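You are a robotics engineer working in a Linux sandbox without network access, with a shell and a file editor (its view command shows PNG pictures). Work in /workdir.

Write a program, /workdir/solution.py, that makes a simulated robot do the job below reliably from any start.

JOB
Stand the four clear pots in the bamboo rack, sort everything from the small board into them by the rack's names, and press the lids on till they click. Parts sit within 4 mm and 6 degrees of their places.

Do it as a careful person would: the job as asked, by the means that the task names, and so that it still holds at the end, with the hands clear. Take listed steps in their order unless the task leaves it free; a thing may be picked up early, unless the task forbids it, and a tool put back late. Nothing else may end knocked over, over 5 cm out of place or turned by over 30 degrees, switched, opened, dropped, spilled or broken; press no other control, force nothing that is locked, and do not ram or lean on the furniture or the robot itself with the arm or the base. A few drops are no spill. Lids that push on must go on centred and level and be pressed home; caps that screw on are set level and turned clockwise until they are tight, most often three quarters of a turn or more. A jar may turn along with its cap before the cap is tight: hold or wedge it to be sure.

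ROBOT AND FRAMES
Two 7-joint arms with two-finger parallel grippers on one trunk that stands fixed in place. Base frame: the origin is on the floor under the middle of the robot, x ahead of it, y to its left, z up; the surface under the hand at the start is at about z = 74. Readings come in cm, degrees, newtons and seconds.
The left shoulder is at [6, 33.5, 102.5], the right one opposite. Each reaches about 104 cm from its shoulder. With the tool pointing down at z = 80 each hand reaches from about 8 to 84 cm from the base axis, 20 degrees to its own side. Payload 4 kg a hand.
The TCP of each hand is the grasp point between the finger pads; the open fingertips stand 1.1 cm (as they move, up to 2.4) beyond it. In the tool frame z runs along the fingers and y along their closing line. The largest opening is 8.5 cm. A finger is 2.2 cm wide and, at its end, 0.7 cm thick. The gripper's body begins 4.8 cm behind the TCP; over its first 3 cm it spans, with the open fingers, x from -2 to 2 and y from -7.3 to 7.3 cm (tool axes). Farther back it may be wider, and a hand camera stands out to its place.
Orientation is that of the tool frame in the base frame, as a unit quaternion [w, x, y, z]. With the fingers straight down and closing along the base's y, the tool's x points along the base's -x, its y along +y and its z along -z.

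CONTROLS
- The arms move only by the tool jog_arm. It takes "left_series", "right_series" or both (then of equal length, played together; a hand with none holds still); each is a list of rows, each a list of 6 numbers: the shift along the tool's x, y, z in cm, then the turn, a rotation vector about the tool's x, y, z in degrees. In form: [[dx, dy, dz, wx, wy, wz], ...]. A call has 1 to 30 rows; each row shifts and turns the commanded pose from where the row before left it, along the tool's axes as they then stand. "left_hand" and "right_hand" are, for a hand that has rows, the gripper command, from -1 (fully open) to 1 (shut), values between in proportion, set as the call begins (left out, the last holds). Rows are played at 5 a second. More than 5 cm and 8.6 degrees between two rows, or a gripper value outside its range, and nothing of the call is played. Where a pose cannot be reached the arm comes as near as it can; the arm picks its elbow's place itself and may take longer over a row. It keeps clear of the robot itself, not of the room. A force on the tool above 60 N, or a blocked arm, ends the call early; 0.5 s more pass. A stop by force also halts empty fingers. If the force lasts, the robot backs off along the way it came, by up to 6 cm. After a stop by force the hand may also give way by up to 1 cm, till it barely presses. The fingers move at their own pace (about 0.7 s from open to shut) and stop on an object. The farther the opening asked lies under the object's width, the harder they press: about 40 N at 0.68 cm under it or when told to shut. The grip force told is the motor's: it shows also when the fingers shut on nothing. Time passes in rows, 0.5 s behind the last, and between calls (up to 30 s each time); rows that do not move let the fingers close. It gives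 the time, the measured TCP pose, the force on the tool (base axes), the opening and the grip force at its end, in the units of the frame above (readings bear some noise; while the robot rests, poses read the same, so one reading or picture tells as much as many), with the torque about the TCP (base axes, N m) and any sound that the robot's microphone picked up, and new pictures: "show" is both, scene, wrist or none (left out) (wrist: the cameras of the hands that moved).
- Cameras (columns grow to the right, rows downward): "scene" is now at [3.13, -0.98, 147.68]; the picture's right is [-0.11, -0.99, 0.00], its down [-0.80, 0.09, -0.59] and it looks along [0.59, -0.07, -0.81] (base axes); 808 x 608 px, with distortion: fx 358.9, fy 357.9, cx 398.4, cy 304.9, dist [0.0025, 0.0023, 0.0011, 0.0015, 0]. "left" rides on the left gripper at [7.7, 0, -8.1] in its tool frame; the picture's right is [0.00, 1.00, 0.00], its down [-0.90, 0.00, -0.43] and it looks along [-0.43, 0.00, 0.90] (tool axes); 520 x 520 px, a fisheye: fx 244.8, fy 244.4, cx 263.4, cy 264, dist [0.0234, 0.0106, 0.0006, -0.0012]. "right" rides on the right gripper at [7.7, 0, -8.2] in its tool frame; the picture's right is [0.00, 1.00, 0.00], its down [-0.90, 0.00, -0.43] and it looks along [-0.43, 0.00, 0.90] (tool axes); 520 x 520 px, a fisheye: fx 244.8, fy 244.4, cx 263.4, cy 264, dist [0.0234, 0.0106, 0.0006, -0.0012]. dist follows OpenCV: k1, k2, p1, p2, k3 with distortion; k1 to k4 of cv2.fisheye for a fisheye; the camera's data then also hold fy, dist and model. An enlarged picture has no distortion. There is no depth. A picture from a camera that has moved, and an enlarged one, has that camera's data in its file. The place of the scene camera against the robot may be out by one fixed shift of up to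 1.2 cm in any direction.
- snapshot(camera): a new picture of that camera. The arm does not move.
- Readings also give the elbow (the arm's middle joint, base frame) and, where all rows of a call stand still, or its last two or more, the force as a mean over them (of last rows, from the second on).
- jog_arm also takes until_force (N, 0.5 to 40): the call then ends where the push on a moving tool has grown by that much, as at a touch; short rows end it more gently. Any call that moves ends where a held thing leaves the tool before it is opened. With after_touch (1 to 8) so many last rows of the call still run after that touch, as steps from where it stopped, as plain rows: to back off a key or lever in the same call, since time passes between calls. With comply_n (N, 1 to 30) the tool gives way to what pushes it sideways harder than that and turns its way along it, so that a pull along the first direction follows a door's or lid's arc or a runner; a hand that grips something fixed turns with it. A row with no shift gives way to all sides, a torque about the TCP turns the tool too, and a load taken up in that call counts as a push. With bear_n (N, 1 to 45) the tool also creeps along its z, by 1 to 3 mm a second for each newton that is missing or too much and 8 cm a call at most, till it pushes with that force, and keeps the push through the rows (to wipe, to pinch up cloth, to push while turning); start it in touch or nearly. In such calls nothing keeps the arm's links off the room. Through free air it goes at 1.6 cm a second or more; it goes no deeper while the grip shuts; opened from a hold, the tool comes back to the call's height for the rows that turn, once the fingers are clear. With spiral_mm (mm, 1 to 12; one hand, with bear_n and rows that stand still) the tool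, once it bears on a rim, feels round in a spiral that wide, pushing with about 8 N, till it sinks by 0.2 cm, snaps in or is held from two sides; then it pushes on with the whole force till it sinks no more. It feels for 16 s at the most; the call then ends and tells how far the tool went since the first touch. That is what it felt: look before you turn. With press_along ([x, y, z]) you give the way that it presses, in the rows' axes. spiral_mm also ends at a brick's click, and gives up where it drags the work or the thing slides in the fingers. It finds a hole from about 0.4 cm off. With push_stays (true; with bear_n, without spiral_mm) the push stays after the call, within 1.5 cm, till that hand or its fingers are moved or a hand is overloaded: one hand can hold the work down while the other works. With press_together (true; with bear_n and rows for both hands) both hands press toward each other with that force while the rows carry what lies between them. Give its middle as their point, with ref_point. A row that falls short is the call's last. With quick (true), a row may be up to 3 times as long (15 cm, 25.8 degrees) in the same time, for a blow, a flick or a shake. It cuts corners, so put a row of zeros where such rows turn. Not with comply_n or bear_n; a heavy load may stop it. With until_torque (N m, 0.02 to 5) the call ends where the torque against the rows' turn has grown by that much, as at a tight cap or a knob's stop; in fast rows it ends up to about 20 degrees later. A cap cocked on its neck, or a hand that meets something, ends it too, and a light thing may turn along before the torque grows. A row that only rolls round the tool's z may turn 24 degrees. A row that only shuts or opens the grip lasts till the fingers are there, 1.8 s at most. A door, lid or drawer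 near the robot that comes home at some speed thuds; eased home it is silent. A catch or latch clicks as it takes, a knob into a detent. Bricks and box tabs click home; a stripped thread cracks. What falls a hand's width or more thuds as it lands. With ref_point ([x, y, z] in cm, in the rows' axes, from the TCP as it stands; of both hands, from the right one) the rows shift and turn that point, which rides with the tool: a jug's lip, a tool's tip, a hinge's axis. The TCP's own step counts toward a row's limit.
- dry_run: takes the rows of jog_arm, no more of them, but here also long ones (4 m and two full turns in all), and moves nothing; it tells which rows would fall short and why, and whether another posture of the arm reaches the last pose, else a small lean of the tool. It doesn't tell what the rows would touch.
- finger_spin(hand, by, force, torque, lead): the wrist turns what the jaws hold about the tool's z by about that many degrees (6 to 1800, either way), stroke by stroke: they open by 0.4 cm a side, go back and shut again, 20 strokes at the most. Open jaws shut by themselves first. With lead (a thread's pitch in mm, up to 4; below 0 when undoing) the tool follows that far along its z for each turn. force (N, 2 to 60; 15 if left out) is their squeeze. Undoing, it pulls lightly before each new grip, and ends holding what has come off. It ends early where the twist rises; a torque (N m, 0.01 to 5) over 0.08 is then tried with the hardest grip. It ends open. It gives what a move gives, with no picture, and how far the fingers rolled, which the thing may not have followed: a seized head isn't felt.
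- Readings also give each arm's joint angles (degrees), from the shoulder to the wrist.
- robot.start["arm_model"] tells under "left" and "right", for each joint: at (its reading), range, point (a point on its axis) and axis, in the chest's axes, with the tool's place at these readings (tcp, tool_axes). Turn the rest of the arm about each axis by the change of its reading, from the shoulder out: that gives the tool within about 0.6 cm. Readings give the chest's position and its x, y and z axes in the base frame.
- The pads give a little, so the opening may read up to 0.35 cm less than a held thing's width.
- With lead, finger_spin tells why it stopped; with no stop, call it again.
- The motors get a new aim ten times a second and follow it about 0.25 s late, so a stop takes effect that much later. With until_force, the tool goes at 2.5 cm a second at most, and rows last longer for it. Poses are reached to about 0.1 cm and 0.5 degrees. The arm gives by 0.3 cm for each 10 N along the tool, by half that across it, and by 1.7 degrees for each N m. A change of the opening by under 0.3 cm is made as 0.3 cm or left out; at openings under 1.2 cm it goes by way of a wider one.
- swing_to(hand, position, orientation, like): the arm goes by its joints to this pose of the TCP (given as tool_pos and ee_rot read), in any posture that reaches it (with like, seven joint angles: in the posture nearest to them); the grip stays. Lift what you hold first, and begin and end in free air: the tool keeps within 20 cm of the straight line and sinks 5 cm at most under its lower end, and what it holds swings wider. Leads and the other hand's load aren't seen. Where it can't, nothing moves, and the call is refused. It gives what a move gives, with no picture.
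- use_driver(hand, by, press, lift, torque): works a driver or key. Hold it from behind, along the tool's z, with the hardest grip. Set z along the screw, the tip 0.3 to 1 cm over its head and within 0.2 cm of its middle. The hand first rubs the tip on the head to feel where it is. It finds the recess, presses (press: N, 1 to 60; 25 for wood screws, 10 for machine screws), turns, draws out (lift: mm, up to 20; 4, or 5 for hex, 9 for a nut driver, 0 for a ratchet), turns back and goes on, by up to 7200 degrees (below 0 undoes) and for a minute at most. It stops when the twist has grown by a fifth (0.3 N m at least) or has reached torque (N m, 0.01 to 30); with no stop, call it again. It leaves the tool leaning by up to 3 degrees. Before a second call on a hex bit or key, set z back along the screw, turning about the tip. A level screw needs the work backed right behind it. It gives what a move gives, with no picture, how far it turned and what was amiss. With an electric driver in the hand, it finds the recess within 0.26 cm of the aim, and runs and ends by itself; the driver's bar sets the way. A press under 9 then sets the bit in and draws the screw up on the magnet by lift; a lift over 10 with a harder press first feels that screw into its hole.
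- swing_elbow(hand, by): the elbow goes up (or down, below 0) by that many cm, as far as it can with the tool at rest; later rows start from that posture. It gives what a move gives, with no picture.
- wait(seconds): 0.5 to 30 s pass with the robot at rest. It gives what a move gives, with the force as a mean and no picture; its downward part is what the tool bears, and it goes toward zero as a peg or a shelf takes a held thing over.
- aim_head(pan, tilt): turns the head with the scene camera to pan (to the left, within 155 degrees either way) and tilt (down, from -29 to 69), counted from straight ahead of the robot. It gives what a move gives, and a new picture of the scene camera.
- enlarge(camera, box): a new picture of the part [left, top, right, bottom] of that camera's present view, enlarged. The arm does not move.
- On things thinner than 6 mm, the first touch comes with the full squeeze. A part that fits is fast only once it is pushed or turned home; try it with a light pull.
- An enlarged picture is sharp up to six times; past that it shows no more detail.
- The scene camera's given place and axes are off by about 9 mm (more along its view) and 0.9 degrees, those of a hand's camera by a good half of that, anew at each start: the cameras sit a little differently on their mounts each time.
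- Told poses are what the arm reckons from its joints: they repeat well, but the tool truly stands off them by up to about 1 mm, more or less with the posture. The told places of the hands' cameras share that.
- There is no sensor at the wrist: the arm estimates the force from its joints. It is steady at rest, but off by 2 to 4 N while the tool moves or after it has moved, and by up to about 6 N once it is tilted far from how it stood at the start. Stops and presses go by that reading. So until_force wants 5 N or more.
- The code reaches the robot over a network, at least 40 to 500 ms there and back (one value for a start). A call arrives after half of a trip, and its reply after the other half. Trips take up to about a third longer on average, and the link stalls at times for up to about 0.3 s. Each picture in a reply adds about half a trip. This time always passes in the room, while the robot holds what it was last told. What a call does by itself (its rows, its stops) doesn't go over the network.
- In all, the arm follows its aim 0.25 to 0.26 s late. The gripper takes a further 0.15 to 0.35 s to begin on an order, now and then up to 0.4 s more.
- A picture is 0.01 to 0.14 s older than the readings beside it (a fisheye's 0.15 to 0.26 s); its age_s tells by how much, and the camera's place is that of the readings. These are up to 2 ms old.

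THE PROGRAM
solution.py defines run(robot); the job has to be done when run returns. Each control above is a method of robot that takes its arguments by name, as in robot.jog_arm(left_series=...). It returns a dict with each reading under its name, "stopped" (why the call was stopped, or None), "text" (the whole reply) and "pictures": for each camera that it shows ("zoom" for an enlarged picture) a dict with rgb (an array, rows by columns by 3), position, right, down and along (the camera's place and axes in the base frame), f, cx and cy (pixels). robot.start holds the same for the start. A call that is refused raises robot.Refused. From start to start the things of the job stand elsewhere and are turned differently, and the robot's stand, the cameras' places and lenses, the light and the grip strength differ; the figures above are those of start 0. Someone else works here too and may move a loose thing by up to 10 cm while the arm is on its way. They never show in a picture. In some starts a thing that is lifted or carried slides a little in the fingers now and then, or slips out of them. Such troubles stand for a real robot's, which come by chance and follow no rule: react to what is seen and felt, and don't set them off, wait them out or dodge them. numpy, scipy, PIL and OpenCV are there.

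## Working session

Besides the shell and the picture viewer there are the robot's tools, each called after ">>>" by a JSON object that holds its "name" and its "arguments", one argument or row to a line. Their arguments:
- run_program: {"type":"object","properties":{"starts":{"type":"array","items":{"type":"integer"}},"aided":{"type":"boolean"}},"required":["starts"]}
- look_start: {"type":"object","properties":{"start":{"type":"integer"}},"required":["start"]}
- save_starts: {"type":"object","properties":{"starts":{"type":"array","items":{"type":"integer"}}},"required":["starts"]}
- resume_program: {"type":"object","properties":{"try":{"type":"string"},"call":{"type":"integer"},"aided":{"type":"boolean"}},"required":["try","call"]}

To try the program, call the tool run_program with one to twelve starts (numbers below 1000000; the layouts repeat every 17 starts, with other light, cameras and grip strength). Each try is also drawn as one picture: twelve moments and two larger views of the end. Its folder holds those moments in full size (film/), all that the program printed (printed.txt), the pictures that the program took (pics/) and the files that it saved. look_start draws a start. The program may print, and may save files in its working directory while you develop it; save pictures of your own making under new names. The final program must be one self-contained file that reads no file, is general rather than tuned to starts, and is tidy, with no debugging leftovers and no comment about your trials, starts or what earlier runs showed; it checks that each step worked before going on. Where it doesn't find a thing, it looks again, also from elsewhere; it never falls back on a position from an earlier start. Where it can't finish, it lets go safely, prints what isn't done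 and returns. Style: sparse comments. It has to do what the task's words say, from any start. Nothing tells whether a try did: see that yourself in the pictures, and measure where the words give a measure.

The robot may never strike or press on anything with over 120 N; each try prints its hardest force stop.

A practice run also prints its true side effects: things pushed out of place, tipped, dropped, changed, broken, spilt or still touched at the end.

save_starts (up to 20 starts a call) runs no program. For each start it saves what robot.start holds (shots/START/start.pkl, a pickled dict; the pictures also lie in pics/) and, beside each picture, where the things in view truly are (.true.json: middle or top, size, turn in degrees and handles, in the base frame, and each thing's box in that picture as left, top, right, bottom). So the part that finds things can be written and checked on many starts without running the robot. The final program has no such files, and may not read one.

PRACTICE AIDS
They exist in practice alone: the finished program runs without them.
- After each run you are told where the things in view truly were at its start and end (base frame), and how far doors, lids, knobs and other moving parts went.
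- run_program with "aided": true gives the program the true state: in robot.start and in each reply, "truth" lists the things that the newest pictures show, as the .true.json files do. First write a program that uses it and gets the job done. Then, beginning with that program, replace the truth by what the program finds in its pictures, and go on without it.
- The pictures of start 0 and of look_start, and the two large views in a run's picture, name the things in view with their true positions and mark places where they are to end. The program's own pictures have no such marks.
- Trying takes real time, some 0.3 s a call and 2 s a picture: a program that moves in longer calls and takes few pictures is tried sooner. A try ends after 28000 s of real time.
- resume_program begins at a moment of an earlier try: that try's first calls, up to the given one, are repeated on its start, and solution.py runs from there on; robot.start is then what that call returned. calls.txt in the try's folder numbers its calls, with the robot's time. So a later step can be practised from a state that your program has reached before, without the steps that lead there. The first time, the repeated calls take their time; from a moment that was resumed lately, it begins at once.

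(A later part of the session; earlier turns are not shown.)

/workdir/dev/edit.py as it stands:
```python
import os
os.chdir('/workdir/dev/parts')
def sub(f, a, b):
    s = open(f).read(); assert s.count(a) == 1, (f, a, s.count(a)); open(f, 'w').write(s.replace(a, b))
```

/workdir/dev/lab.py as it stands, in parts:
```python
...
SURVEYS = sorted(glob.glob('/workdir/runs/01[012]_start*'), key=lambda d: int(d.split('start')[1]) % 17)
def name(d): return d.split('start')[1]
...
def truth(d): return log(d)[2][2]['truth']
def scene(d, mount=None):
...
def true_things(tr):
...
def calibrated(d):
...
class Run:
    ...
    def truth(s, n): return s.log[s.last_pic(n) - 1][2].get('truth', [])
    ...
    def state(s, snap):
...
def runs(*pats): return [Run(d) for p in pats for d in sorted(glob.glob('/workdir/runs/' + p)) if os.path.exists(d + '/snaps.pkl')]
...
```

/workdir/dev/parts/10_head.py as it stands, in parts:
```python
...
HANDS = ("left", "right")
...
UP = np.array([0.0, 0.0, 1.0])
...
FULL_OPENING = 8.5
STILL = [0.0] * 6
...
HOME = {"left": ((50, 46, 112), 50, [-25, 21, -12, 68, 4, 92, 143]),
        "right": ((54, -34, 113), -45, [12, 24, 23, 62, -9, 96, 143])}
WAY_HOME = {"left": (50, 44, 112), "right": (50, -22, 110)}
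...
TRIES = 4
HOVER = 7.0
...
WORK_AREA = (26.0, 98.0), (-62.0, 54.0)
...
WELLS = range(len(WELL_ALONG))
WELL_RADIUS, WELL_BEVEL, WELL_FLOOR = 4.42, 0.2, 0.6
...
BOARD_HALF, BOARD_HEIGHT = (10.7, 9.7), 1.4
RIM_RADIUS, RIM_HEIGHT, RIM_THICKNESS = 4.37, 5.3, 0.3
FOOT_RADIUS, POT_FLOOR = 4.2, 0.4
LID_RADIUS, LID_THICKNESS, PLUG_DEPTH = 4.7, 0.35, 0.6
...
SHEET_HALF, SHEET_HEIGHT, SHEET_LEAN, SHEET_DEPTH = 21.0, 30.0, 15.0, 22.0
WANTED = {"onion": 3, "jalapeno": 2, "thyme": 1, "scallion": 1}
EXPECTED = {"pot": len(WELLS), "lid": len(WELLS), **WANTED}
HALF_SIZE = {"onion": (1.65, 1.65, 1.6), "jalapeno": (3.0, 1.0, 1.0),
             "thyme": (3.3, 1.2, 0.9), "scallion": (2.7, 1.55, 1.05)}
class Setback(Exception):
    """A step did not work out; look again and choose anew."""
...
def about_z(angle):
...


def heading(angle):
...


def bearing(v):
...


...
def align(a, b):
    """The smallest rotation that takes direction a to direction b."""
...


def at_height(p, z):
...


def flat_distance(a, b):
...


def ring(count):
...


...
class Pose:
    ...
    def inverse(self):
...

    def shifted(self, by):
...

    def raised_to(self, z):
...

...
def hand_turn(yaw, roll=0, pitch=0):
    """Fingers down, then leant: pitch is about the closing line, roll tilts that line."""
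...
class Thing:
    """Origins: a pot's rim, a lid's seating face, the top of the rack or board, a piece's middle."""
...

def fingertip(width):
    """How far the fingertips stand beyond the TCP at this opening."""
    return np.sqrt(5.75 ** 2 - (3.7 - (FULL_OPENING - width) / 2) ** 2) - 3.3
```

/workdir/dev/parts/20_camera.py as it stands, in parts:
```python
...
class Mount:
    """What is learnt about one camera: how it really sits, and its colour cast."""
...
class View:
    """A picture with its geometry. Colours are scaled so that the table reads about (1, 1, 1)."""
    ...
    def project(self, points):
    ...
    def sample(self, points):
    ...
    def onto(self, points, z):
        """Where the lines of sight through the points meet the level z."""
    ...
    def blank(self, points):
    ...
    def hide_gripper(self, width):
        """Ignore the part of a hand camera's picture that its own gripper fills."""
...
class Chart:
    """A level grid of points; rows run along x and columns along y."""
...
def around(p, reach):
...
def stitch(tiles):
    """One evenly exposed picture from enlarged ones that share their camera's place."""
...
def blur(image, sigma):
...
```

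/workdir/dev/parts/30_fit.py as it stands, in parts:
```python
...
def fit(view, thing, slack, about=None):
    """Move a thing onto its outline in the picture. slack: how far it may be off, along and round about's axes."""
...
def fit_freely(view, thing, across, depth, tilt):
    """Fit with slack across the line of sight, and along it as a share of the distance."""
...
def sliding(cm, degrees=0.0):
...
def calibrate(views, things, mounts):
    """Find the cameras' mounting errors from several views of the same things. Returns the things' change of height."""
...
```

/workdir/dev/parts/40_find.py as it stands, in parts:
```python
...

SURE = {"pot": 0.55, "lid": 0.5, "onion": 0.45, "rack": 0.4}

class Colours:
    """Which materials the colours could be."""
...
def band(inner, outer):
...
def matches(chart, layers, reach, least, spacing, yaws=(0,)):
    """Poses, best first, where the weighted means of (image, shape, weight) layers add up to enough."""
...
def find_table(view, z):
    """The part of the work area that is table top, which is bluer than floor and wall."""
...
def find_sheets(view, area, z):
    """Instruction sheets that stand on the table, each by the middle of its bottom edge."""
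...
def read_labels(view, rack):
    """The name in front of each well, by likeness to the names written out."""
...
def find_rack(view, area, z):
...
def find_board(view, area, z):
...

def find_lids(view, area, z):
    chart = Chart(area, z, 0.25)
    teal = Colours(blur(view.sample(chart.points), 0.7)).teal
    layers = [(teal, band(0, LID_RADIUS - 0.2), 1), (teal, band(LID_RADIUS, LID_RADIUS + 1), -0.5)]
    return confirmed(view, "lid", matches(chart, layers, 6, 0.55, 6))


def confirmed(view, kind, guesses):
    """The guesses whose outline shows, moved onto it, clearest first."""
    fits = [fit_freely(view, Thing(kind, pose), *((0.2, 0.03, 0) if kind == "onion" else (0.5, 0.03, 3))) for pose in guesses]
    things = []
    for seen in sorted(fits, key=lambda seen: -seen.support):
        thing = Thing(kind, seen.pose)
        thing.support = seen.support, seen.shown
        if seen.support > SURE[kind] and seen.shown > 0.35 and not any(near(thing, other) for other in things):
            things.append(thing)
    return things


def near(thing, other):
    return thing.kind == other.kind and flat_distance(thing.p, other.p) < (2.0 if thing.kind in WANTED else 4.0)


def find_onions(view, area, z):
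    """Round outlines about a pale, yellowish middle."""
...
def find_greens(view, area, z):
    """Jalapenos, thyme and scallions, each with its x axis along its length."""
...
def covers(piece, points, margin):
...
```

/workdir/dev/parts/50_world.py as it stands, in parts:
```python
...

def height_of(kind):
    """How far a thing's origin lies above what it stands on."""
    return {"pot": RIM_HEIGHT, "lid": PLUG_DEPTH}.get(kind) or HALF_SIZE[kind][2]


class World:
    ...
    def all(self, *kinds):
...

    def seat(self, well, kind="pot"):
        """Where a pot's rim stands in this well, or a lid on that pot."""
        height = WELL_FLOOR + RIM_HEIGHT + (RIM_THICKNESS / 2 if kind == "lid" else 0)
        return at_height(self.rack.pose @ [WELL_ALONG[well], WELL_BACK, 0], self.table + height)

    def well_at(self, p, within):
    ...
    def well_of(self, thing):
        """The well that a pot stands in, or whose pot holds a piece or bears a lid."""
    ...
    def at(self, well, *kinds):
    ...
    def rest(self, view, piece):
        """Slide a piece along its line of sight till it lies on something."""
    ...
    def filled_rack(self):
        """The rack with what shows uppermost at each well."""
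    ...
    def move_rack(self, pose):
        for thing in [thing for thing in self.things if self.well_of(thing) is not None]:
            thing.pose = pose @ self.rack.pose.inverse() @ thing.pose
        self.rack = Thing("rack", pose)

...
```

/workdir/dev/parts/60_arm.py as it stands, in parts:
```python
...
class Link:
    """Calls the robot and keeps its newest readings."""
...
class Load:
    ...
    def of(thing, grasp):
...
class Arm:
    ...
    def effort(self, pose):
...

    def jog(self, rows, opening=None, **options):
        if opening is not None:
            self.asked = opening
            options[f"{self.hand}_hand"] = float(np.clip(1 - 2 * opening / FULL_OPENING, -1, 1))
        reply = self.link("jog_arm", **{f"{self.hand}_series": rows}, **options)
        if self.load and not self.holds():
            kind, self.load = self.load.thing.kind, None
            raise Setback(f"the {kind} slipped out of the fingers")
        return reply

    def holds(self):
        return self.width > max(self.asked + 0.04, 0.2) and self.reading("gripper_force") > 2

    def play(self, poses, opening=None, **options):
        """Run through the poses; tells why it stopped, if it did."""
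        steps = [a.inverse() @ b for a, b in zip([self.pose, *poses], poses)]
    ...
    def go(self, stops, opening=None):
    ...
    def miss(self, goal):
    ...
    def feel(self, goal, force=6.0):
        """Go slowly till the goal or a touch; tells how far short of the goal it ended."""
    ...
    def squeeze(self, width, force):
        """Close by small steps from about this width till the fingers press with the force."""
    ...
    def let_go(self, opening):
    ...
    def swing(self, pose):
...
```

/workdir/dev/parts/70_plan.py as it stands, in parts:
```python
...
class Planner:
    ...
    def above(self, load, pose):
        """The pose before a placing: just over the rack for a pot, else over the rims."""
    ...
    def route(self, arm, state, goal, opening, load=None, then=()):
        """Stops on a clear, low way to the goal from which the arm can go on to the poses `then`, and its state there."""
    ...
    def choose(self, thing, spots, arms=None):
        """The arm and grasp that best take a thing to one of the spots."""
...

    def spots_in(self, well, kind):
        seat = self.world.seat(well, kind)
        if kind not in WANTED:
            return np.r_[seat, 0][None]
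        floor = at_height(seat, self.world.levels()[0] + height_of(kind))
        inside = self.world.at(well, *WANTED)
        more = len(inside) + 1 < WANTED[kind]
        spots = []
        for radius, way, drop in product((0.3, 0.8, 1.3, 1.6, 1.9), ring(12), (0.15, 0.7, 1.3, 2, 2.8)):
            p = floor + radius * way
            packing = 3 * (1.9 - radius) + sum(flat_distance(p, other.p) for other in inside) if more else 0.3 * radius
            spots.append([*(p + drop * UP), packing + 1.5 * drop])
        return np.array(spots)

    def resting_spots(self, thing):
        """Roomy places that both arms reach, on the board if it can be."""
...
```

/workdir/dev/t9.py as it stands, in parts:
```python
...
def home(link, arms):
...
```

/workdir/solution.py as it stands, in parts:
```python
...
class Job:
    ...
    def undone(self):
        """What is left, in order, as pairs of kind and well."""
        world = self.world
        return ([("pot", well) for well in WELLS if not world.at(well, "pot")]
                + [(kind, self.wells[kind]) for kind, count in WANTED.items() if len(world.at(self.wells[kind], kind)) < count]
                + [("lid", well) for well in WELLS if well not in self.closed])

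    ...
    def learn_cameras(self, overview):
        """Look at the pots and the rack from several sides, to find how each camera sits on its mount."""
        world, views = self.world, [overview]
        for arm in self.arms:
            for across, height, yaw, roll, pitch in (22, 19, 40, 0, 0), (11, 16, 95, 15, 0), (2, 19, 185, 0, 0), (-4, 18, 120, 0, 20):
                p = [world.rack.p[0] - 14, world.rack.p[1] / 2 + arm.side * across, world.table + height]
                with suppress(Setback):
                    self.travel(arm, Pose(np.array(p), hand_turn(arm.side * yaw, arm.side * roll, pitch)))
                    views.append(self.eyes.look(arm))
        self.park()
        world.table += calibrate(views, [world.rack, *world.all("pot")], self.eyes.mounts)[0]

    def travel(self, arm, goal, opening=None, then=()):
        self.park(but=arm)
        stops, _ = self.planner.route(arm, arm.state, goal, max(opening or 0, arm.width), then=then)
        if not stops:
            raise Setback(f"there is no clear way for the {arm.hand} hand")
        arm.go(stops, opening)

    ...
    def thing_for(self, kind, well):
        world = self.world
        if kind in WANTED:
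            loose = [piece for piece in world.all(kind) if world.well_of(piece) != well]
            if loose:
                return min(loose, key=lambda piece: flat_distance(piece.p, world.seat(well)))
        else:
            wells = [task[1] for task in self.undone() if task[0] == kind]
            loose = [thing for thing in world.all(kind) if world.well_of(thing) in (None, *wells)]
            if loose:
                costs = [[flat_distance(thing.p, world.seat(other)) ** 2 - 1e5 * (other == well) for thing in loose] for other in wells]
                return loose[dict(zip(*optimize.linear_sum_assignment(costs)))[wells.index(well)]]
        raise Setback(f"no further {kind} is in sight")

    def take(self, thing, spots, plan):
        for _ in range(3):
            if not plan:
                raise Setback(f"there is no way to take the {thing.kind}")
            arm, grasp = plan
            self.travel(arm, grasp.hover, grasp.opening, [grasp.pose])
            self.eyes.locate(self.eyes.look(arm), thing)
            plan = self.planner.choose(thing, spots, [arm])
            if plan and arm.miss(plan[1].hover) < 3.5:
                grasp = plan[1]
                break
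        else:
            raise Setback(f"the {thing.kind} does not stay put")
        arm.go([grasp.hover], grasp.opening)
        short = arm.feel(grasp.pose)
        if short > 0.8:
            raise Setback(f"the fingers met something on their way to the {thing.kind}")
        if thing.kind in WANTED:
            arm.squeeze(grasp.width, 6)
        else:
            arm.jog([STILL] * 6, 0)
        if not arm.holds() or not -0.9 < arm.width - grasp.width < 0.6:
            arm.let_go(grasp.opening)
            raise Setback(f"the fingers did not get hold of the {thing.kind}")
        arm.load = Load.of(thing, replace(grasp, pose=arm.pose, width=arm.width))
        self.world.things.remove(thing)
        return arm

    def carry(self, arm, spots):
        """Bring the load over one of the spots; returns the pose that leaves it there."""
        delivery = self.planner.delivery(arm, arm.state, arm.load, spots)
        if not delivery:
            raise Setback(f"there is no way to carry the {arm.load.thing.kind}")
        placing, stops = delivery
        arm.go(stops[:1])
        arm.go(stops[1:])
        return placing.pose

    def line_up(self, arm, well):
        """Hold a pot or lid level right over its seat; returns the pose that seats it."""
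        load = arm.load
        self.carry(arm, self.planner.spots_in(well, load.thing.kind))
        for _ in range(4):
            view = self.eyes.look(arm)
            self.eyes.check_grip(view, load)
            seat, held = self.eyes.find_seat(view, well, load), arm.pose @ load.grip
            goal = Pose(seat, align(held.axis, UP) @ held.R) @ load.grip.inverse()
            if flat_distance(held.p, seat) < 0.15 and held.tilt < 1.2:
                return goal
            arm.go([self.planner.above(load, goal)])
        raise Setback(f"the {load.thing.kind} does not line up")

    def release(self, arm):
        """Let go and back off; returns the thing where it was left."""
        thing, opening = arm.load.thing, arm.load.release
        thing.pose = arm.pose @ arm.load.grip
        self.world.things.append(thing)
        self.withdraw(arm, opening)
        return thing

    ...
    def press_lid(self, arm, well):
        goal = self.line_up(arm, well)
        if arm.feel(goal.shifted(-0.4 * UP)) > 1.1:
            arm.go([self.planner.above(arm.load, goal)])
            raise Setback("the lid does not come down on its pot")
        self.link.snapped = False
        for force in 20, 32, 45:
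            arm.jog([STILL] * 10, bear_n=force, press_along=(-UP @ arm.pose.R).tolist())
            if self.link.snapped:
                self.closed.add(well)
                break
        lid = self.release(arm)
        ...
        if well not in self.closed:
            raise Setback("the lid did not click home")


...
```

View /workdir/dev/m0.png

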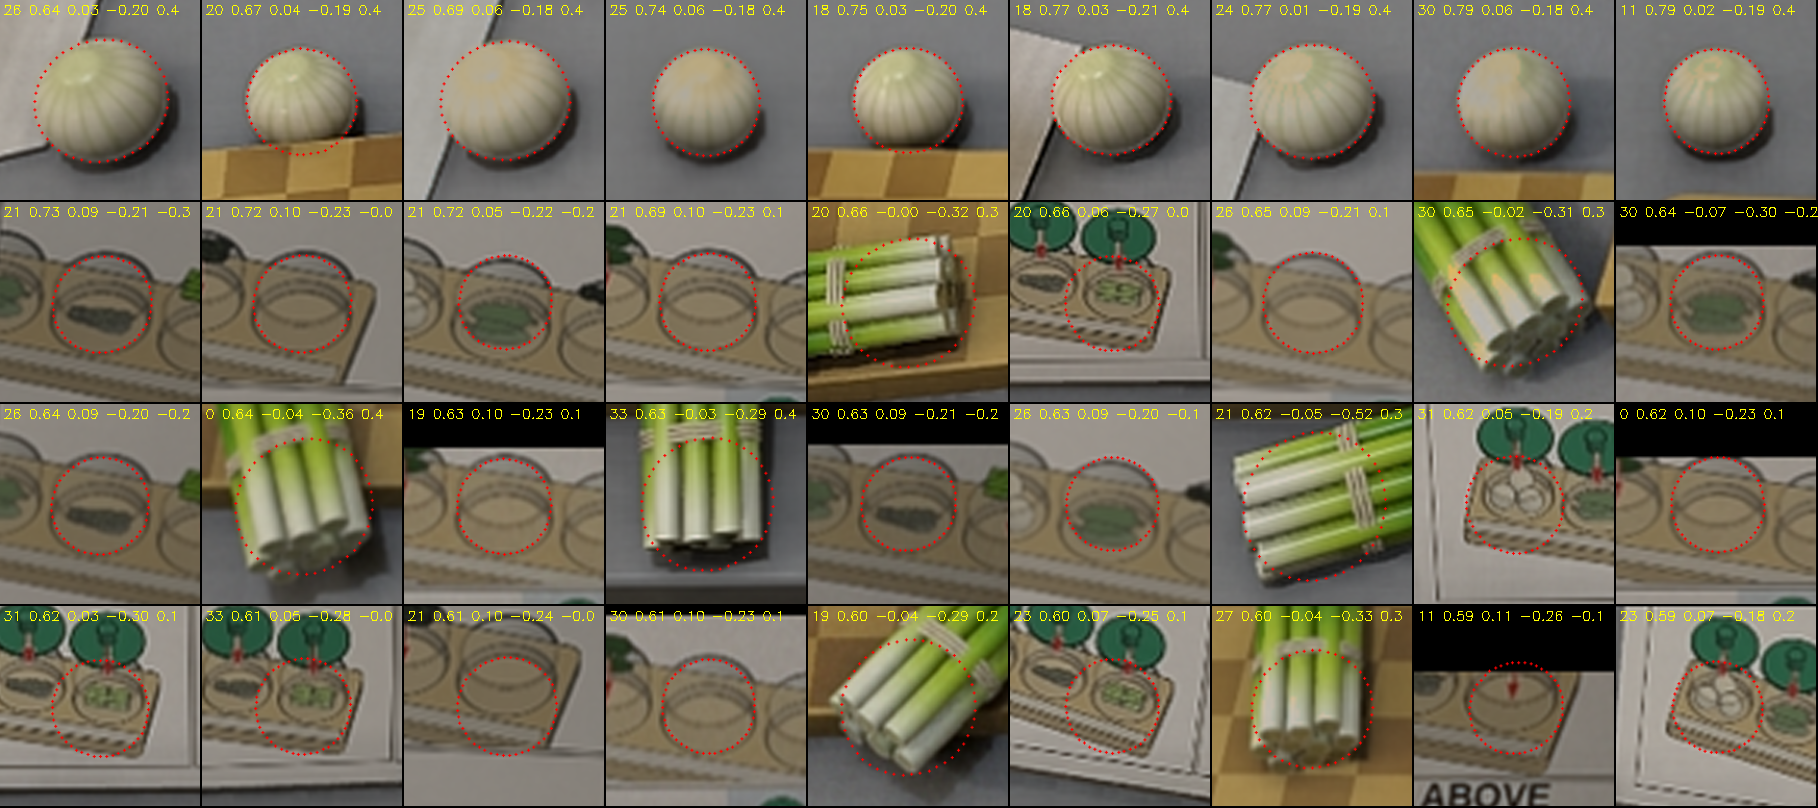

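```bash
cd /workdir/dev && cat > parts/75_eyes.py <<'EOF'


# ---------------------------------------------------------------- looking

class Eyes:
    """Keeps the world up to date from pictures."""

    def __init__(self, link, world):
        self.link, self.world = link, world
        self.mounts = {name: Mount() for name in ("scene", *HANDS)}
        self.dismissed = []

    def overview(self, pan):
        picture = self.link("aim_head", pan=pan, tilt=50)["pictures"]["scene"]
        whole, tiles = View(picture, Mount(), self.world.table), []
        for ys in (12, 54), (-26, 16), (-64, -22):
            corners = whole.project(list(product(WORK_AREA[0], ys, [self.world.table])))
            box = np.clip([corners.min(axis=0), corners.max(axis=0)], 0, whole.rgb.shape[1::-1])
            tiles.append(self.link("enlarge", camera="scene", box=box.astype(int).ravel().tolist())["pictures"]["zoom"])
        return View(stitch(tiles), self.mounts["scene"], self.world.table)

    def look(self, arm):
        picture = self.link("snapshot", camera=arm.hand)["pictures"][arm.hand]
        view = View(picture, self.mounts[arm.hand], self.world.table, arm.pose)
        view.hide_gripper(arm.width)
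        return view

    def survey(self):
        world = self.world
        for pan in 0, -15, 15:
            view = self.overview(pan)
            area = find_table(view, world.table)
            racks = find_rack(view, area, world.table)
            if racks:
                break
        else:
            raise Setback("the rack is not in sight")
        world.area = area
        world.move_rack(racks[0])
        world.move_rack(fit(view, world.filled_rack(), sliding(0.6, 1.5)).pose)
        world.board = find_board(view, area, world.table) or world.board
        world.sheets = find_sheets(view, ((world.rack.p[0] + 3, 100), (area[1][0], 85)), world.table)
        self.take_stock(self.sight(view, area, EXPECTED))
        return view

    def take_stock(self, found):
        """What is at the wells is known from close by. Other sightings count only while a kind is short."""
        world, earlier = self.world, self.world.things
        world.things = [thing for thing in earlier if world.well_at(thing.p, FOOT_RADIUS) is not None]
        trusted = [thing for thing in found if not any(near(thing, other) for other in self.dismissed)
                   and (thing.kind not in WANTED or not world.at(world.well_at(thing.p, RIM_RADIUS + 0.5), "pot"))]
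        for thing in trusted + earlier + found:
            if world.is_new(thing) and (thing in trusted or world.lacks(thing.kind)):
                world.things.append(thing)

    def sight(self, view, area, kinds, level=None):
        """The things of these kinds that a view shows in an area; pieces are sought near the level."""
        world, found = self.world, []
        for sheet in world.sheets:
            view.blank(sheet.pose @ [(x, z * np.tan(np.radians(SHEET_LEAN)), z)
                                     for x in (-SHEET_HALF, SHEET_HALF) for z in (1.5, SHEET_HEIGHT)])
        for kind, finder in ("pot", find_pots), ("lid", find_lids):
            if kind in kinds:
                found += [self.settle(view, thing) for thing in finder(view, area, world.table)]
        if any(kind in WANTED for kind in kinds):
            found += [world.rest(view, piece) for piece in find_pieces(view, area, level or world.table + BOARD_HEIGHT / 2)]
        return [thing for thing in found if thing.kind in kinds]

    def settle(self, view, thing):
        """Stand a pot or lid on the level below it, unless it lies askew."""
        world, free = self.world, fit_freely(view, thing, 0.2, 0.02, 2)
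        levels = [world.seat(0, thing.kind)[2], *np.add(world.levels()[1:], height_of(thing.kind))]
        for level, ground in zip(levels, world.levels()):
            p = view.onto(free.pose.p, level)
            if max(world.ground(p + 3.4 * way) for way in ring(12)) == ground:
                seen = fit_freely(view, Thing(thing.kind, Pose(p)), 0.3, 0.015, 0)
                if seen.support > 0.8 * free.support and norm(seen.pose.p - p) < 0.4 + 0.04 * norm(view.pose.p - p):
                    return Thing(thing.kind, Pose(view.onto(seen.pose.p, level)))
        return Thing(thing.kind, free.pose)

    def check_rack(self, view):
        seen = fit(view, self.world.filled_rack(), sliding(0.3, 0.6))
        if seen.support < SURE["rack"]:
            raise Setback("the rack is not where it was seen")
        self.world.move_rack(seen.pose)

    def locate(self, view, thing):
        """Update a thing from a close view, also if it has been moved; one that isn't there is forgotten."""
        world = self.world
        world.things.remove(thing)
        found = [] if thing.kind in WANTED else [self.settle(view, seen) for seen in confirmed(view, thing.kind, [thing.pose])]
        found = found or self.sight(view, around(thing.p, 14), [thing.kind], thing.p[2] - height_of(thing.kind))
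        found = [seen for seen in found if near(seen, thing) or world.is_new(seen)]
        if not found:
            self.dismissed.append(thing)
            raise Setback(f"the {thing.kind} is not where it was seen")
        thing.pose = min(found, key=lambda seen: flat_distance(seen.p, thing.p)).pose
        world.things.append(thing)

    def check_grip(self, view, load):
        """Measure how a pot or lid hangs in the fingers."""
        pads = view.tool @ Pose(1.2 * UP)
        slack = (0.5, 0.1, 0.4, 3, 4, 2) if load.thing.kind == "pot" else (0.4, 0.08, 0.3, 0.7, 3, 0)
        parts = (Thing("foot", Pose(-RIM_HEIGHT * UP)),) if load.thing.kind == "pot" else ()
        seen = fit(view, Thing(load.thing.kind, view.tool @ load.grip, parts), slack, pads)
        if seen.support < 0.4:
            raise Setback(f"the {load.thing.kind} cannot be made out in the fingers")
        load.grip = view.tool.inverse() @ seen.pose

    def find_seat(self, view, well, load):
        """Where the load has to go, measured in the picture that shows them both."""
        world = self.world
        view.blank(view.tool @ load.grip @ hull_of(load.thing.kind))
        self.check_rack(view)
        for pot in world.at(well, "pot"):
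            seen = fit(view, pot, sliding(0.15))
            if seen.support > 0.4:
                return at_height(seen.pose.p, world.seat(well, load.thing.kind)[2])
        return world.seat(well, load.thing.kind)

    def inspect(self, view, well):
        """Note what shows in a pot, and return it. What was put there and is hidden now stays noted."""
        world = self.world
        seen = [piece for piece in self.sight(view, around(world.seat(well), 7), WANTED, world.levels()[0])
                if world.well_of(piece) == well]
        noted = world.at(well, *WANTED)
        for piece in seen:
            same = [other for other in noted if other.kind == piece.kind]
            if same:
                other = min(same, key=lambda other: flat_distance(other.p, piece.p))
                noted.remove(other)
                world.things.remove(other)
            if same or world.lacks(piece.kind):
                world.things.append(piece)
        return seen
EOF
python - <<'EOF'
from edit import *
sub('40_find.py','''def find_lids(view, area, z):
    chart = Chart(area, z, 0.25)
    teal = Colours(blur(view.sample(chart.points), 0.7)).teal
    layers = [(teal, band(0, LID_RADIUS - 0.2), 1), (teal, band(LID_RADIUS, LID_RADIUS + 1), -0.5)]
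    return confirmed(view, "lid", matches(chart, layers, 6, 0.55, 6))
''','''def find_lids(view, area, z):
    guesses = []
    for height in PLUG_DEPTH, 3.5, WELL_FLOOR + RIM_HEIGHT + 0.5:
        chart = Chart(area, z + height, 0.25)
        teal = Colours(blur(view.sample(chart.points), 0.7)).teal
        layers = [(teal, band(0, LID_RADIUS - 0.2), 1), (teal, band(LID_RADIUS, LID_RADIUS + 1), -0.5)]
        guesses += matches(chart, layers, 6, 0.55, 6)
    return confirmed(view, "lid", guesses)
''')
sub('40_find.py','''    things = []
    for seen in sorted(fits, key=lambda seen: -seen.support):
        thing = Thing(kind, seen.pose)
        thing.support = seen.support, seen.shown
        if seen.support > SURE[kind] and seen.shown > 0.35 and not any(near(thing, other) for other in things):
            things.append(thing)
    return things


def near(thing, other):
    return thing.kind == other.kind and flat_distance(thing.p, other.p) < (2.0 if thing.kind in WANTED else 4.0)''','''    things = []
    for seen in sorted(fits, key=lambda seen: -seen.support):
        if seen.support > SURE[kind] and seen.shown > 0.35:
            if not any(near(Thing(kind, Pose(view.onto(seen.pose.p, other.p[2]))), other) for other in things):
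                things.append(Thing(kind, seen.pose))
                things[-1].support = seen.support, seen.shown
    return things


def find_pieces(view, area, z):
    greens = find_greens(view, area, z)
    return greens + [onion for onion in find_onions(view, area, z)
                     if not any(covers(green, view.onto(onion.p, green.p[2]), 0.3) for green in greens)]''')
sub('40_find.py','"onion": 0.45','"onion": 0.58')
sub('10_head.py','''def fingertip(width):''','''def near(thing, other):
    return thing.kind == other.kind and flat_distance(thing.p, other.p) < (1.8 if thing.kind in WANTED else 4.0)


def fingertip(width):''')
sub('50_world.py','''def height_of(kind):''','''def hull_of(kind):
    """Points round what a carried thing hides from a camera; a clear pot hides nothing."""
    if kind == "lid":
        return np.vstack([(LID_RADIUS + 0.15) * ring(36) + z * UP for z in (0, LID_THICKNESS)])
    return 1.1 * np.array(list(product((1, -1), repeat=3))) * HALF_SIZE.get(kind, 0)


def height_of(kind):''')
sub('50_world.py','''    def seat(self, well, kind="pot"):''','''    def lacks(self, kind):
        return len(self.all(kind)) < EXPECTED[kind]

    def is_new(self, thing):
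        return not any(near(thing, other) for other in self.things)

    def seat(self, well, kind="pot"):''')
sub('50_world.py','''height = WELL_FLOOR + RIM_HEIGHT + (RIM_THICKNESS / 2 if kind == "lid" else 0)''','''height = WELL_FLOOR + RIM_HEIGHT + RIM_THICKNESS / 2 * (kind == "lid")''')
sub('50_world.py','''        for thing in [thing for thing in self.things if self.well_of(thing) is not None]:
            thing.pose = pose @ self.rack.pose.inverse() @ thing.pose
''','''        for thing in self.things:
            if self.well_at(thing.p, FOOT_RADIUS) is not None:
                thing.pose = pose @ self.rack.pose.inverse() @ thing.pose
''')
sub('60_arm.py','''    def jog(self, rows, opening=None, **options):
        if opening is not None:
            self.asked = opening
            options[f"{self.hand}_hand"] = float(np.clip(1 - 2 * opening / FULL_OPENING, -1, 1))
        reply = self.link("jog_arm", **{f"{self.hand}_series": rows}, **options)
        if self.load and not self.holds():
            kind, self.load = self.load.thing.kind, None
            raise Setback(f"the {kind} slipped out of the fingers")
        return reply
''','''    def jog(self, rows, opening=None, **options):
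        if opening is not None:
            self.asked = opening
            options[f"{self.hand}_hand"] = float(np.clip(1 - 2 * opening / FULL_OPENING, -1, 1))
        reply = self.link("jog_arm", **{f"{self.hand}_series": rows}, **options)
        if self.load and not self.holds():
            load, self.load = self.load, None
            self.jog([STILL] * 5, self.asked)
            if self.holds() and abs(self.width - load.width) < 0.4:
                self.load = load
                raise Setback(f"the {load.thing.kind} slid in the fingers")
            self.let_go(load.release)
            raise Setback(f"the {load.thing.kind} slipped out of the fingers")
        return reply
''')
sub('70_plan.py','''    def spots_in(self, well, kind):''','''    def lookout(self, spot):
        """An arm, and a pose that it can get to, from which its camera looks down on a spot."""
        poses = [Pose(at_height(spot, self.world.table + 16) + 4 * heading(yaw), hand_turn(yaw, 0, pitch))
                 for yaw in range(0, 360, 30) for pitch in (0, 25)]
        options = sorted(product(self.arms, poses), key=lambda option: option[0].effort(option[1]) + option[1].inverse().tilt / -20)
        for arm, pose in options[:8]:
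            if arm.effort(pose) < np.inf and self.route(arm, arm.state, pose, arm.width)[0]:
                return arm, pose
        raise Setback("there is no way to look there")

    def spots_in(self, well, kind):''')
EOF
cat > parts/80_job.py <<'EOF'


# ---------------------------------------------------------------- the job

class Job:
    def __init__(self, robot):
        self.link, self.world = Link(robot), World()
        self.arms = [Arm(self.link, hand) for hand in HANDS]
        self.eyes, self.planner = Eyes(self.link, self.world), Planner(self.world, self.arms)
        self.wells, self.closed, self.failures = {}, set(), Counter()

    def run(self):
        self.prepare()
        stage = "pot"
        while True:
            task = next((task for task in self.undone() if self.ready(*task) and self.failures[task] < TRIES), None)
            try:
                if stage != stage_of(task):
                    stage = stage_of(task)
                    self.survey()
                elif task:
                    self.do(*task)
                else:
                    return
            except Setback as setback:
                print(f"Setback: {setback}.")
                self.failures[task] += 1
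                self.recover()

    def undone(self):
        """What is left, in order, as pairs of kind and well."""
        world = self.world
        return ([("pot", well) for well in WELLS if not world.at(well, "pot")]
                + [(kind, self.wells[kind]) for kind, count in WANTED.items() if self.wells[kind] not in self.closed
                   and len(world.at(self.wells[kind], kind)) < max(count, len(world.all(kind)))]
                + [("lid", well) for well in WELLS if well not in self.closed])

    def ready(self, kind, well):
        strays = [piece for piece in self.world.at(well, *WANTED) if self.wells[piece.kind] != well]
        return next(task for task in self.undone() if task[1] == well) == (kind, well) and not (kind == "lid" and strays)

    def report(self):
        if not self.wells:
            return ["everything"]
        names = {well: name for name, well in self.wells.items()}
        return [f"sorting the {kind}" if kind in WANTED else f"the {kind} for {names[well]}" for kind, well in self.undone()]

    # ------------------------------------------------------------ getting about

    def prepare(self):
        for arm in self.arms:
            arm.swing(Pose(np.array(WAY_HOME[arm.hand], float), arm.home.R))
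            arm.go([arm.home])
        self.learn_cameras(self.eyes.survey())
        self.world.things = []
        self.wells = read_labels(self.eyes.survey(), self.world.rack)

    def learn_cameras(self, overview):
        """Look at the pots and the rack from several sides, to find how each camera sits on its mount."""
        world, views = self.world, [overview]
        for arm in self.arms:
            for across, height, yaw, roll, pitch in (22, 19, 40, 0, 0), (11, 16, 95, 15, 0), (2, 19, 185, 0, 0), (-4, 18, 120, 0, 20):
                p = [world.rack.p[0] - 14, world.rack.p[1] / 2 + arm.side * across, world.table + height]
                with suppress(Setback):
                    self.travel(arm, Pose(np.array(p), hand_turn(arm.side * yaw, arm.side * roll, pitch)))
                    views.append(self.eyes.look(arm))
        self.park()
        world.table += calibrate(views, [world.filled_rack(), *world.all("pot")], self.eyes.mounts)[0]

    def travel(self, arm, goal, opening=None, then=()):
        self.park(but=arm)
        stops, _ = self.planner.route(arm, arm.state, goal, max(opening or 0, arm.width), then=then)
        if not stops:
            raise Setback(f"there is no clear way for the {arm.hand} hand")
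        arm.go(stops, opening)

    def park(self, but=None):
        for arm in self.arms:
            if arm is not but and arm.miss(arm.home) > 2:
                stops, _ = self.planner.route(arm, arm.state, arm.home, arm.width)
                arm.go(stops or [arm.pose.shifted(-HOVER * arm.pose.axis), arm.home])
                if np.abs(arm.state[1] - HOME[arm.hand][2]).max() > 12:
                    arm.swing(arm.home)

    def survey(self):
        self.park()
        self.eyes.survey()

    def search(self, kind):
        """Look for a missing thing with the hand cameras: in the open pots, then all over the table."""
        world = self.world
        pots = [well for well in WELLS if kind in WANTED and world.at(well, "pot") and not world.at(well, "lid")]
        spots = [(well, world.seat(well)) for well in pots] + [(None, spot) for spot in product((44, 70), (36, 12, -12, -36))]
        for well, spot in spots:
            with suppress(Setback):
                arm, pose = self.planner.lookout(spot)
                self.travel(arm, pose)
                view = self.eyes.look(arm)
                if well is None:
                    world.things += [thing for thing in self.eyes.sight(view, around(spot, 18), [kind]) if world.is_new(thing)][:1]
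                else:
                    self.eyes.inspect(view, well)
            if not world.lacks(kind):
                return
        raise Setback(f"no further {kind} is in sight")

    def recover(self):
        for arm in self.arms:
            for step in self.put_aside, self.put_down:
                if arm.load:
                    with suppress(Setback):
                        step(arm)
            if arm.miss(arm.home) > 2:
                with suppress(Setback):
                    self.withdraw(arm, max(arm.width, arm.asked))
        with suppress(Setback):
            self.survey()

    # ------------------------------------------------------------ steps

    def do(self, kind, well):
        thing = self.thing_for(kind, well)
        if not thing:
            return self.search(kind)
        spots = self.planner.spots_in(well, kind)
        plan = self.planner.choose(thing, spots)
        if not plan:
            self.failures[kind, well] += 0.5
            spots = self.planner.resting_spots(thing)
            return self.put_aside(self.take(thing, spots, self.planner.choose(thing, spots)))
        arm = self.take(thing, spots, plan)
        for tries_left in 2, 1, 0:
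            try:
                {"pot": self.stand_pot, "lid": self.press_lid}.get(kind, self.sort_piece)(arm, well)
                break
            except Setback as setback:
                if not (arm.load and tries_left):
                    raise
                print(f"Setback: {setback}.")
        self.failures[kind, well] /= 2

    def thing_for(self, kind, well):
        world = self.world
        wells = [task[1] for task in self.undone() if task[0] == kind]
        loose = [thing for thing in world.all(kind) if world.well_of(thing) != well] if kind in WANTED else \
                [thing for thing in world.all(kind) if world.well_of(thing) in (None, *wells)]
        nearest = min(loose, key=lambda thing: flat_distance(thing.p, world.seat(well)), default=None)
        if kind in WANTED or not nearest or flat_distance(nearest.p, world.seat(well)) < 2 * LID_RADIUS:
            return nearest
        costs = [[flat_distance(thing.p, world.seat(other)) ** 2 - 1e5 * (other == well) for thing in loose] for other in wells]
        return loose[dict(zip(*optimize.linear_sum_assignment(costs)))[wells.index(well)]]

    def take(self, thing, spots, plan):
        for _ in range(3):
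            if not plan:
                raise Setback(f"there is no way to take the {thing.kind}")
            arm, grasp = plan
            self.travel(arm, grasp.hover, grasp.opening, [grasp.pose])
            self.eyes.locate(self.eyes.look(arm), thing)
            plan = self.planner.choose(thing, spots, [arm])
            if plan and arm.miss(plan[1].hover) < 3.5:
                grasp = plan[1]
                break
        else:
            raise Setback(f"the {thing.kind} does not stay put")
        arm.go([grasp.hover], grasp.opening)
        if arm.feel(grasp.pose) > 0.8:
            raise Setback(f"the fingers met something on their way to the {thing.kind}")
        if thing.kind in WANTED:
            arm.squeeze(grasp.width, 6)
        else:
            arm.jog([STILL] * 6, 0)
        if not arm.holds() or not -0.9 < arm.width - grasp.width < 0.6:
            arm.let_go(grasp.opening)
            raise Setback(f"the fingers did not get hold of the {thing.kind}")
        arm.load = Load.of(thing, replace(grasp, pose=arm.pose, width=arm.width))
        self.world.things.remove(thing)
        return arm

    def carry(self, arm, spots):
        """Bring the load over one of the spots; returns the pose that leaves it there."""
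        delivery = self.planner.delivery(arm, arm.state, arm.load, spots)
        if not delivery:
            raise Setback(f"there is no way to carry the {arm.load.thing.kind}")
        placing, stops = delivery
        arm.go(stops[:1])
        arm.go(stops[1:])
        return placing.pose

    def line_up(self, arm, well):
        """Hold a pot or lid level right over its seat; returns the pose that seats it."""
        load, kind = arm.load, arm.load.thing.kind
        bottom = Pose(-height_of(kind) * UP)
        self.carry(arm, self.planner.spots_in(well, kind))
        for _ in range(4):
            view = self.eyes.look(arm)
            self.eyes.check_grip(view, load)
            seat, held = self.eyes.find_seat(view, well, load) + bottom.p, arm.pose @ load.grip @ bottom
            level = held.tilt < (4 if kind == "pot" else 2)
            R = held.R if level and kind == "pot" else align(held.axis, UP) @ held.R
            goal = Pose(seat, R) @ (load.grip @ bottom).inverse()
            arm.go([self.planner.above(load, goal)])
            if level and flat_distance(held.p, seat) < 0.3:
                return goal
        raise Setback(f"the {kind} does not line up")

    def lower(self, arm, goal, allowed):
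        """Go down to the goal; a touch more than `allowed` above it is a setback."""
        if arm.feel(goal.shifted(-0.4 * UP)) > allowed + 0.4:
            arm.go([self.planner.above(arm.load, goal)])
            raise Setback(f"the {arm.load.thing.kind} meets something above its place")

    def release(self, arm):
        """Let go and back off; returns the thing where it was left."""
        thing, opening = arm.load.thing, arm.load.release
        thing.pose = arm.pose @ arm.load.grip
        if thing.kind in WANTED:
            thing.pose = Pose(at_height(thing.p, self.world.ground(thing.p) + height_of(thing.kind)), about_z(bearing(thing.pose.R[:, 0])))
        self.world.things.append(thing)
        self.withdraw(arm, opening)
        return thing

    def withdraw(self, arm, opening):
        arm.let_go(opening)
        arm.go([arm.pose.raised_to(min(arm.pose.p[2] + HOVER, self.world.table + 15))])

    def put_aside(self, arm):
        goal = self.carry(arm, self.planner.resting_spots(arm.load.thing))
        arm.feel(goal.shifted(-0.3 * UP))
        self.release(arm)

    def put_down(self, arm):
        p = (arm.pose @ arm.load.grip).p
        arm.feel(arm.pose.shifted((self.world.ground(p) + height_of(arm.load.thing.kind) - p[2]) * UP))
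        self.release(arm)

    def confirm(self, arm, thing, well):
        view = self.eyes.look(arm)
        self.eyes.check_rack(view)
        self.eyes.locate(view, thing)
        if self.world.well_of(thing) != well:
            raise Setback(f"the {thing.kind} does not sit in its place")

    def stand_pot(self, arm, well):
        self.lower(arm, self.line_up(arm, well), 0.7)
        self.confirm(arm, self.release(arm), well)

    def sort_piece(self, arm, well):
        kind = arm.load.thing.kind
        goal, before = self.carry(arm, self.planner.spots_in(well, kind)), self.world.seat(well)
        goal = goal.shifted(self.eyes.find_seat(self.eyes.look(arm), well, arm.load) - before)
        arm.go([self.planner.above(arm.load, goal)])
        self.lower(arm, goal.shifted(0.4 * UP), 2.0)
        self.release(arm)
        if kind not in [piece.kind for piece in self.eyes.inspect(self.eyes.look(arm), well)]:
            raise Setback(f"the {kind} does not show in its pot")

    def press_lid(self, arm, well):
        held = arm.pose @ arm.load.grip
        self.link.snapped = False
        if norm(held.p - self.world.seat(well, "lid")) > 0.3 or held.tilt > 2:
            self.lower(arm, self.line_up(arm, well), 0.7)
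        down = (-UP @ arm.pose.R).tolist()
        for press in {"bear_n": 20}, {"bear_n": 32}, {"bear_n": 45}, {"bear_n": 45, "spiral_mm": 4}:
            if not self.link.snapped:
                arm.jog([STILL] * 10, press_along=down, **press)
        if self.link.snapped:
            self.closed.add(well)
        self.confirm(arm, self.release(arm), well)
        if well not in self.closed:
            raise Setback("the lid did not click")


def stage_of(task):
    return task and ("piece" if task[0] in WANTED else task[0])


def run(robot):
    job = Job(robot)
    try:
        job.run()
    except Setback as setback:
        print(f"Setback: {setback}.")
    left = job.report()
    print(f"Not done: {', '.join(left)}." if left else "The pots stand in the rack, filled and closed.")
EOF
cat > t17.py <<'EOF'
from lab import *
import time
def compare(w,T):
    out=[];E={}
    T=list(T)
    for t in w.things:
        c=[u for u in T if u.kind==t.kind and flat_distance(u.p,t.p)<2.5]
        if not c: out.append(f'FALSE {t.kind}{t.p.round(1)}'); continue
        u=min(c,key=lambda u:flat_distance(u.p,t.p)); T.remove(u); e=t.p-u.p
        if norm(e[:2])>0.75 or abs(e[2])>0.6: out.append(f'{t.kind}{u.p.round(1)}err{e.round(1)}t{t.pose.tilt:.0f}')
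    return out+[f'MISS {u.kind}{u.p.round(1)}' for u in T if u.kind!='rack']
if len(sys.argv)<2:
  for d in SURVEYS:
    m,th=calibrated(d); w=World(); e=Eyes(None,w); e.mounts=m; e.overview=lambda pan: scene(d,m['scene'])
    t0=time.time(); e.survey(); print(name(d),f'{time.time()-t0:.1f}s',min(t.support[0] for t in w.all('onion')).round(2),*compare(w,true_things(truth(d))))
for r in runs(*sys.argv[1:]):
    S=[s for s in r.snaps if s[1]=='survey']
    for snap in S[1:]:
        w,e,a=r.state(snap); n=snap[0]+4
        if abs(w.table-74)>0.5: continue
        e.overview=lambda pan: r.view(n,e.mounts,w.table)
        if os.environ.get('FRESH'): w.things=w.all('pot')
        e.survey(); T=true_things(r.truth(n)); rk=[u for u in T if u.kind=='rack'][0]
        c=compare(w,T)
        if c or flat_distance(w.rack.p,rk.p)>0.3: print(r.name,n,'rack',(w.rack.p-rk.p)[:2].round(1),*c)
EOF
python t17.py
```

```text
0 2.8s 0.79 scallion[39.8 19.2 76.4]err[0.9 0.2 0. ]t0
18 2.7s 0.75
19 2.7s 0.83
20 2.6s 0.67
21 2.7s 0.87
22 2.6s 0.8
23 2.5s 0.89
24 2.7s 0.77
25 2.7s 0.69 thyme[66.8 29.6 74.9]err[-1.1 -0.1  0. ]t0
26 2.8s 0.64
27 2.7s 0.87 jalapeno[55.2 33.  76.4]err[-0.8  0.1  0. ]t0 thyme[42.6 38.4 75. ]err[-1.2 -0.6 -0.1]t0
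11 2.7s 0.79
12 2.6s 0.85
30 2.7s 0.79 scallion[40.8 36.2 75. ]err[1.3 0.5 0. ]t0 jalapeno[50.9 15.1 76.4]err[ 0.8 -0.1  0. ]t0
31 2.7s 0.84
32 2.9s 0.81 thyme[40.1 28.7 76.3]err[-0.1 -0.  -0.7]t0
33 3.0s 0.8 scallion[42.9 14.4 75.9]err[ 0.7  0.3 -0.2]t0
```

```bash
cd /workdir/dev && FRESH=1 python t17.py '015_start17' | cut -c1-330 | sed 's/MISS \(onion\|jalapeno\|thyme\|scallion\)\[[^]]*\]//g'; python t12.py pot,lid,onion,jalapeno,thyme,scallion '015_*'
```

```text
015s17 108 rack [33.8 -3.4] FALSE pot[98.8 -1.5 79.9] FALSE pot[ 96.8 -11.6  79.9] FALSE pot[ 94.7 -21.6  79.9] FALSE pot[ 92.6 -31.5  79.9] FALSE onion[ 89.4 -19.3  77.6] FALSE onion[91.4 -4.5 75.6]
015s17 235 rack [33.9 -2.8] FALSE pot[98.9 -0.9 79.9] FALSE pot[ 96.8 -10.8  79.9] FALSE pot[ 94.8 -21.   79.9] FALSE pot[ 92.7 -31.   79.9] thyme[ 62.7 -18.   75.9]err[ 1.1 -1.7 -1. ]t0 scallion[ 64.5 -28.4  76.2]err[ 1.5 -0.6 -1.1]t0 jalapeno[62.1 -8.8 76. ]err[ 1.2  0.4 -1. ]t0 onion[60.6  1.2 76.6]err[ 0.7 -0.  -1. ]t0 onion
015s17 279 rack [-0.2 -0.1] thyme[ 62.8 -18.   75.9]err[ 0.1 -1.3  0. ]t0   
015s17 288 rack [-0.2 -0.1] thyme[ 62.8 -18.   75.9]err[ 0.1 -1.3  0. ]t0   
015s17 314 rack [-0.2 -0.1]   
015s17 356 rack [-0.1 -0.1] FALSE pot[59.4  7.7 79.9] thyme[ 63.1 -12.6  75.9]err[ 0.1 -1.3  0. ]t0 FALSE onion[61.5 -0.7 76.6] MISS pot[42.6  3.8 79.3]   
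015s17 379 rack [-0.1 -0. ] FALSE pot[59.4  7.7 79.9] lid[ 64.1 -15.7  80.6]err[ 0.5 -0.1 -0.7]t1 scallion[ 64.9 -23.   76.2]err[-0.  -0.8 -0.1]t0 thyme[ 63.2 -12.5  75.9]err[ 0.2 -0.9  0. ]t0 MISS pot[42.6  3.8 79.3]    MISS jalapeno[62.4 -3.5 76. 
015s17 388 rack [-0.1 -0. ] FALSE pot[59.4  7.7 79.9] lid[ 64.1 -15.7  80.6]err[ 0.5 -0.1 -0.7]t1 scallion[ 64.9 -23.   76.2]err[ 0.3 -0.9 -0.1]t0 thyme[ 63.2 -12.5  75.9]err[ 0.2 -0.8  0. ]t0 MISS pot[42.6  3.8 79.3]  
015s17 410 rack [-0.1  0. ] FALSE pot[59.4  7.7 79.9] lid[ 63.9 -20.4  80.6]err[ 0.6 -0.2 -0.7]t0 FALSE onion[61.5 -0.7 76.6] MISS pot[42.6  3.8 79.3]    
015s17 419 rack [-0.2  0. ] FALSE pot[59.4  7.7 79.9] lid[ 63.9 -20.4  80.6]err[ 0.6 -0.2 -0.7]t0 MISS pot[42.6  3.8 79.3]    
015s17 438 rack [-0.2  0. ] FALSE pot[59.4  7.7 79.9] lid[ 63.9 -20.4  80.6]err[ 0.5 -0.2 -0.7]t0 MISS pot[42.6  3.8 79.3]    
015s17 447 rack [-0.2  0. ] FALSE pot[59.4  7.7 79.9] lid[ 63.9 -20.4  80.6]err[ 0.5 -0.2 -0.6]t0 MISS pot[42.6  3.8 79.3]    
015s17 456 rack [-0.1  0. ] FALSE pot[59.4  7.7 79.9] lid[ 63.9 -20.4  80.6]err[ 0.5 -0.2 -0.7]t0 MISS pot[42.6  3.8 79.3]    
015s17 465 rack [-0.1  0. ] FALSE pot[59.4  7.7 79.9] lid[ 63.9 -20.4  80.6]err[ 0.6 -0.2 -0.7]t0 MISS pot[42.6  3.8 79.3]    
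015s17 469 rack [-0.1  0. ] FALSE pot[59.4  7.7 79.9] lid[ 63.9 -20.4  80.6]err[ 0.6 -0.2 -0.7]t0 jalapeno[62.4 -3.5 76. ]err[0.7 0.6 0. ]t0 MISS pot[42.6  3.8 79.3]    
94 found; rms [0.12 0.14 0.21] median [0.08 0.07 0.03] 6 shown
```

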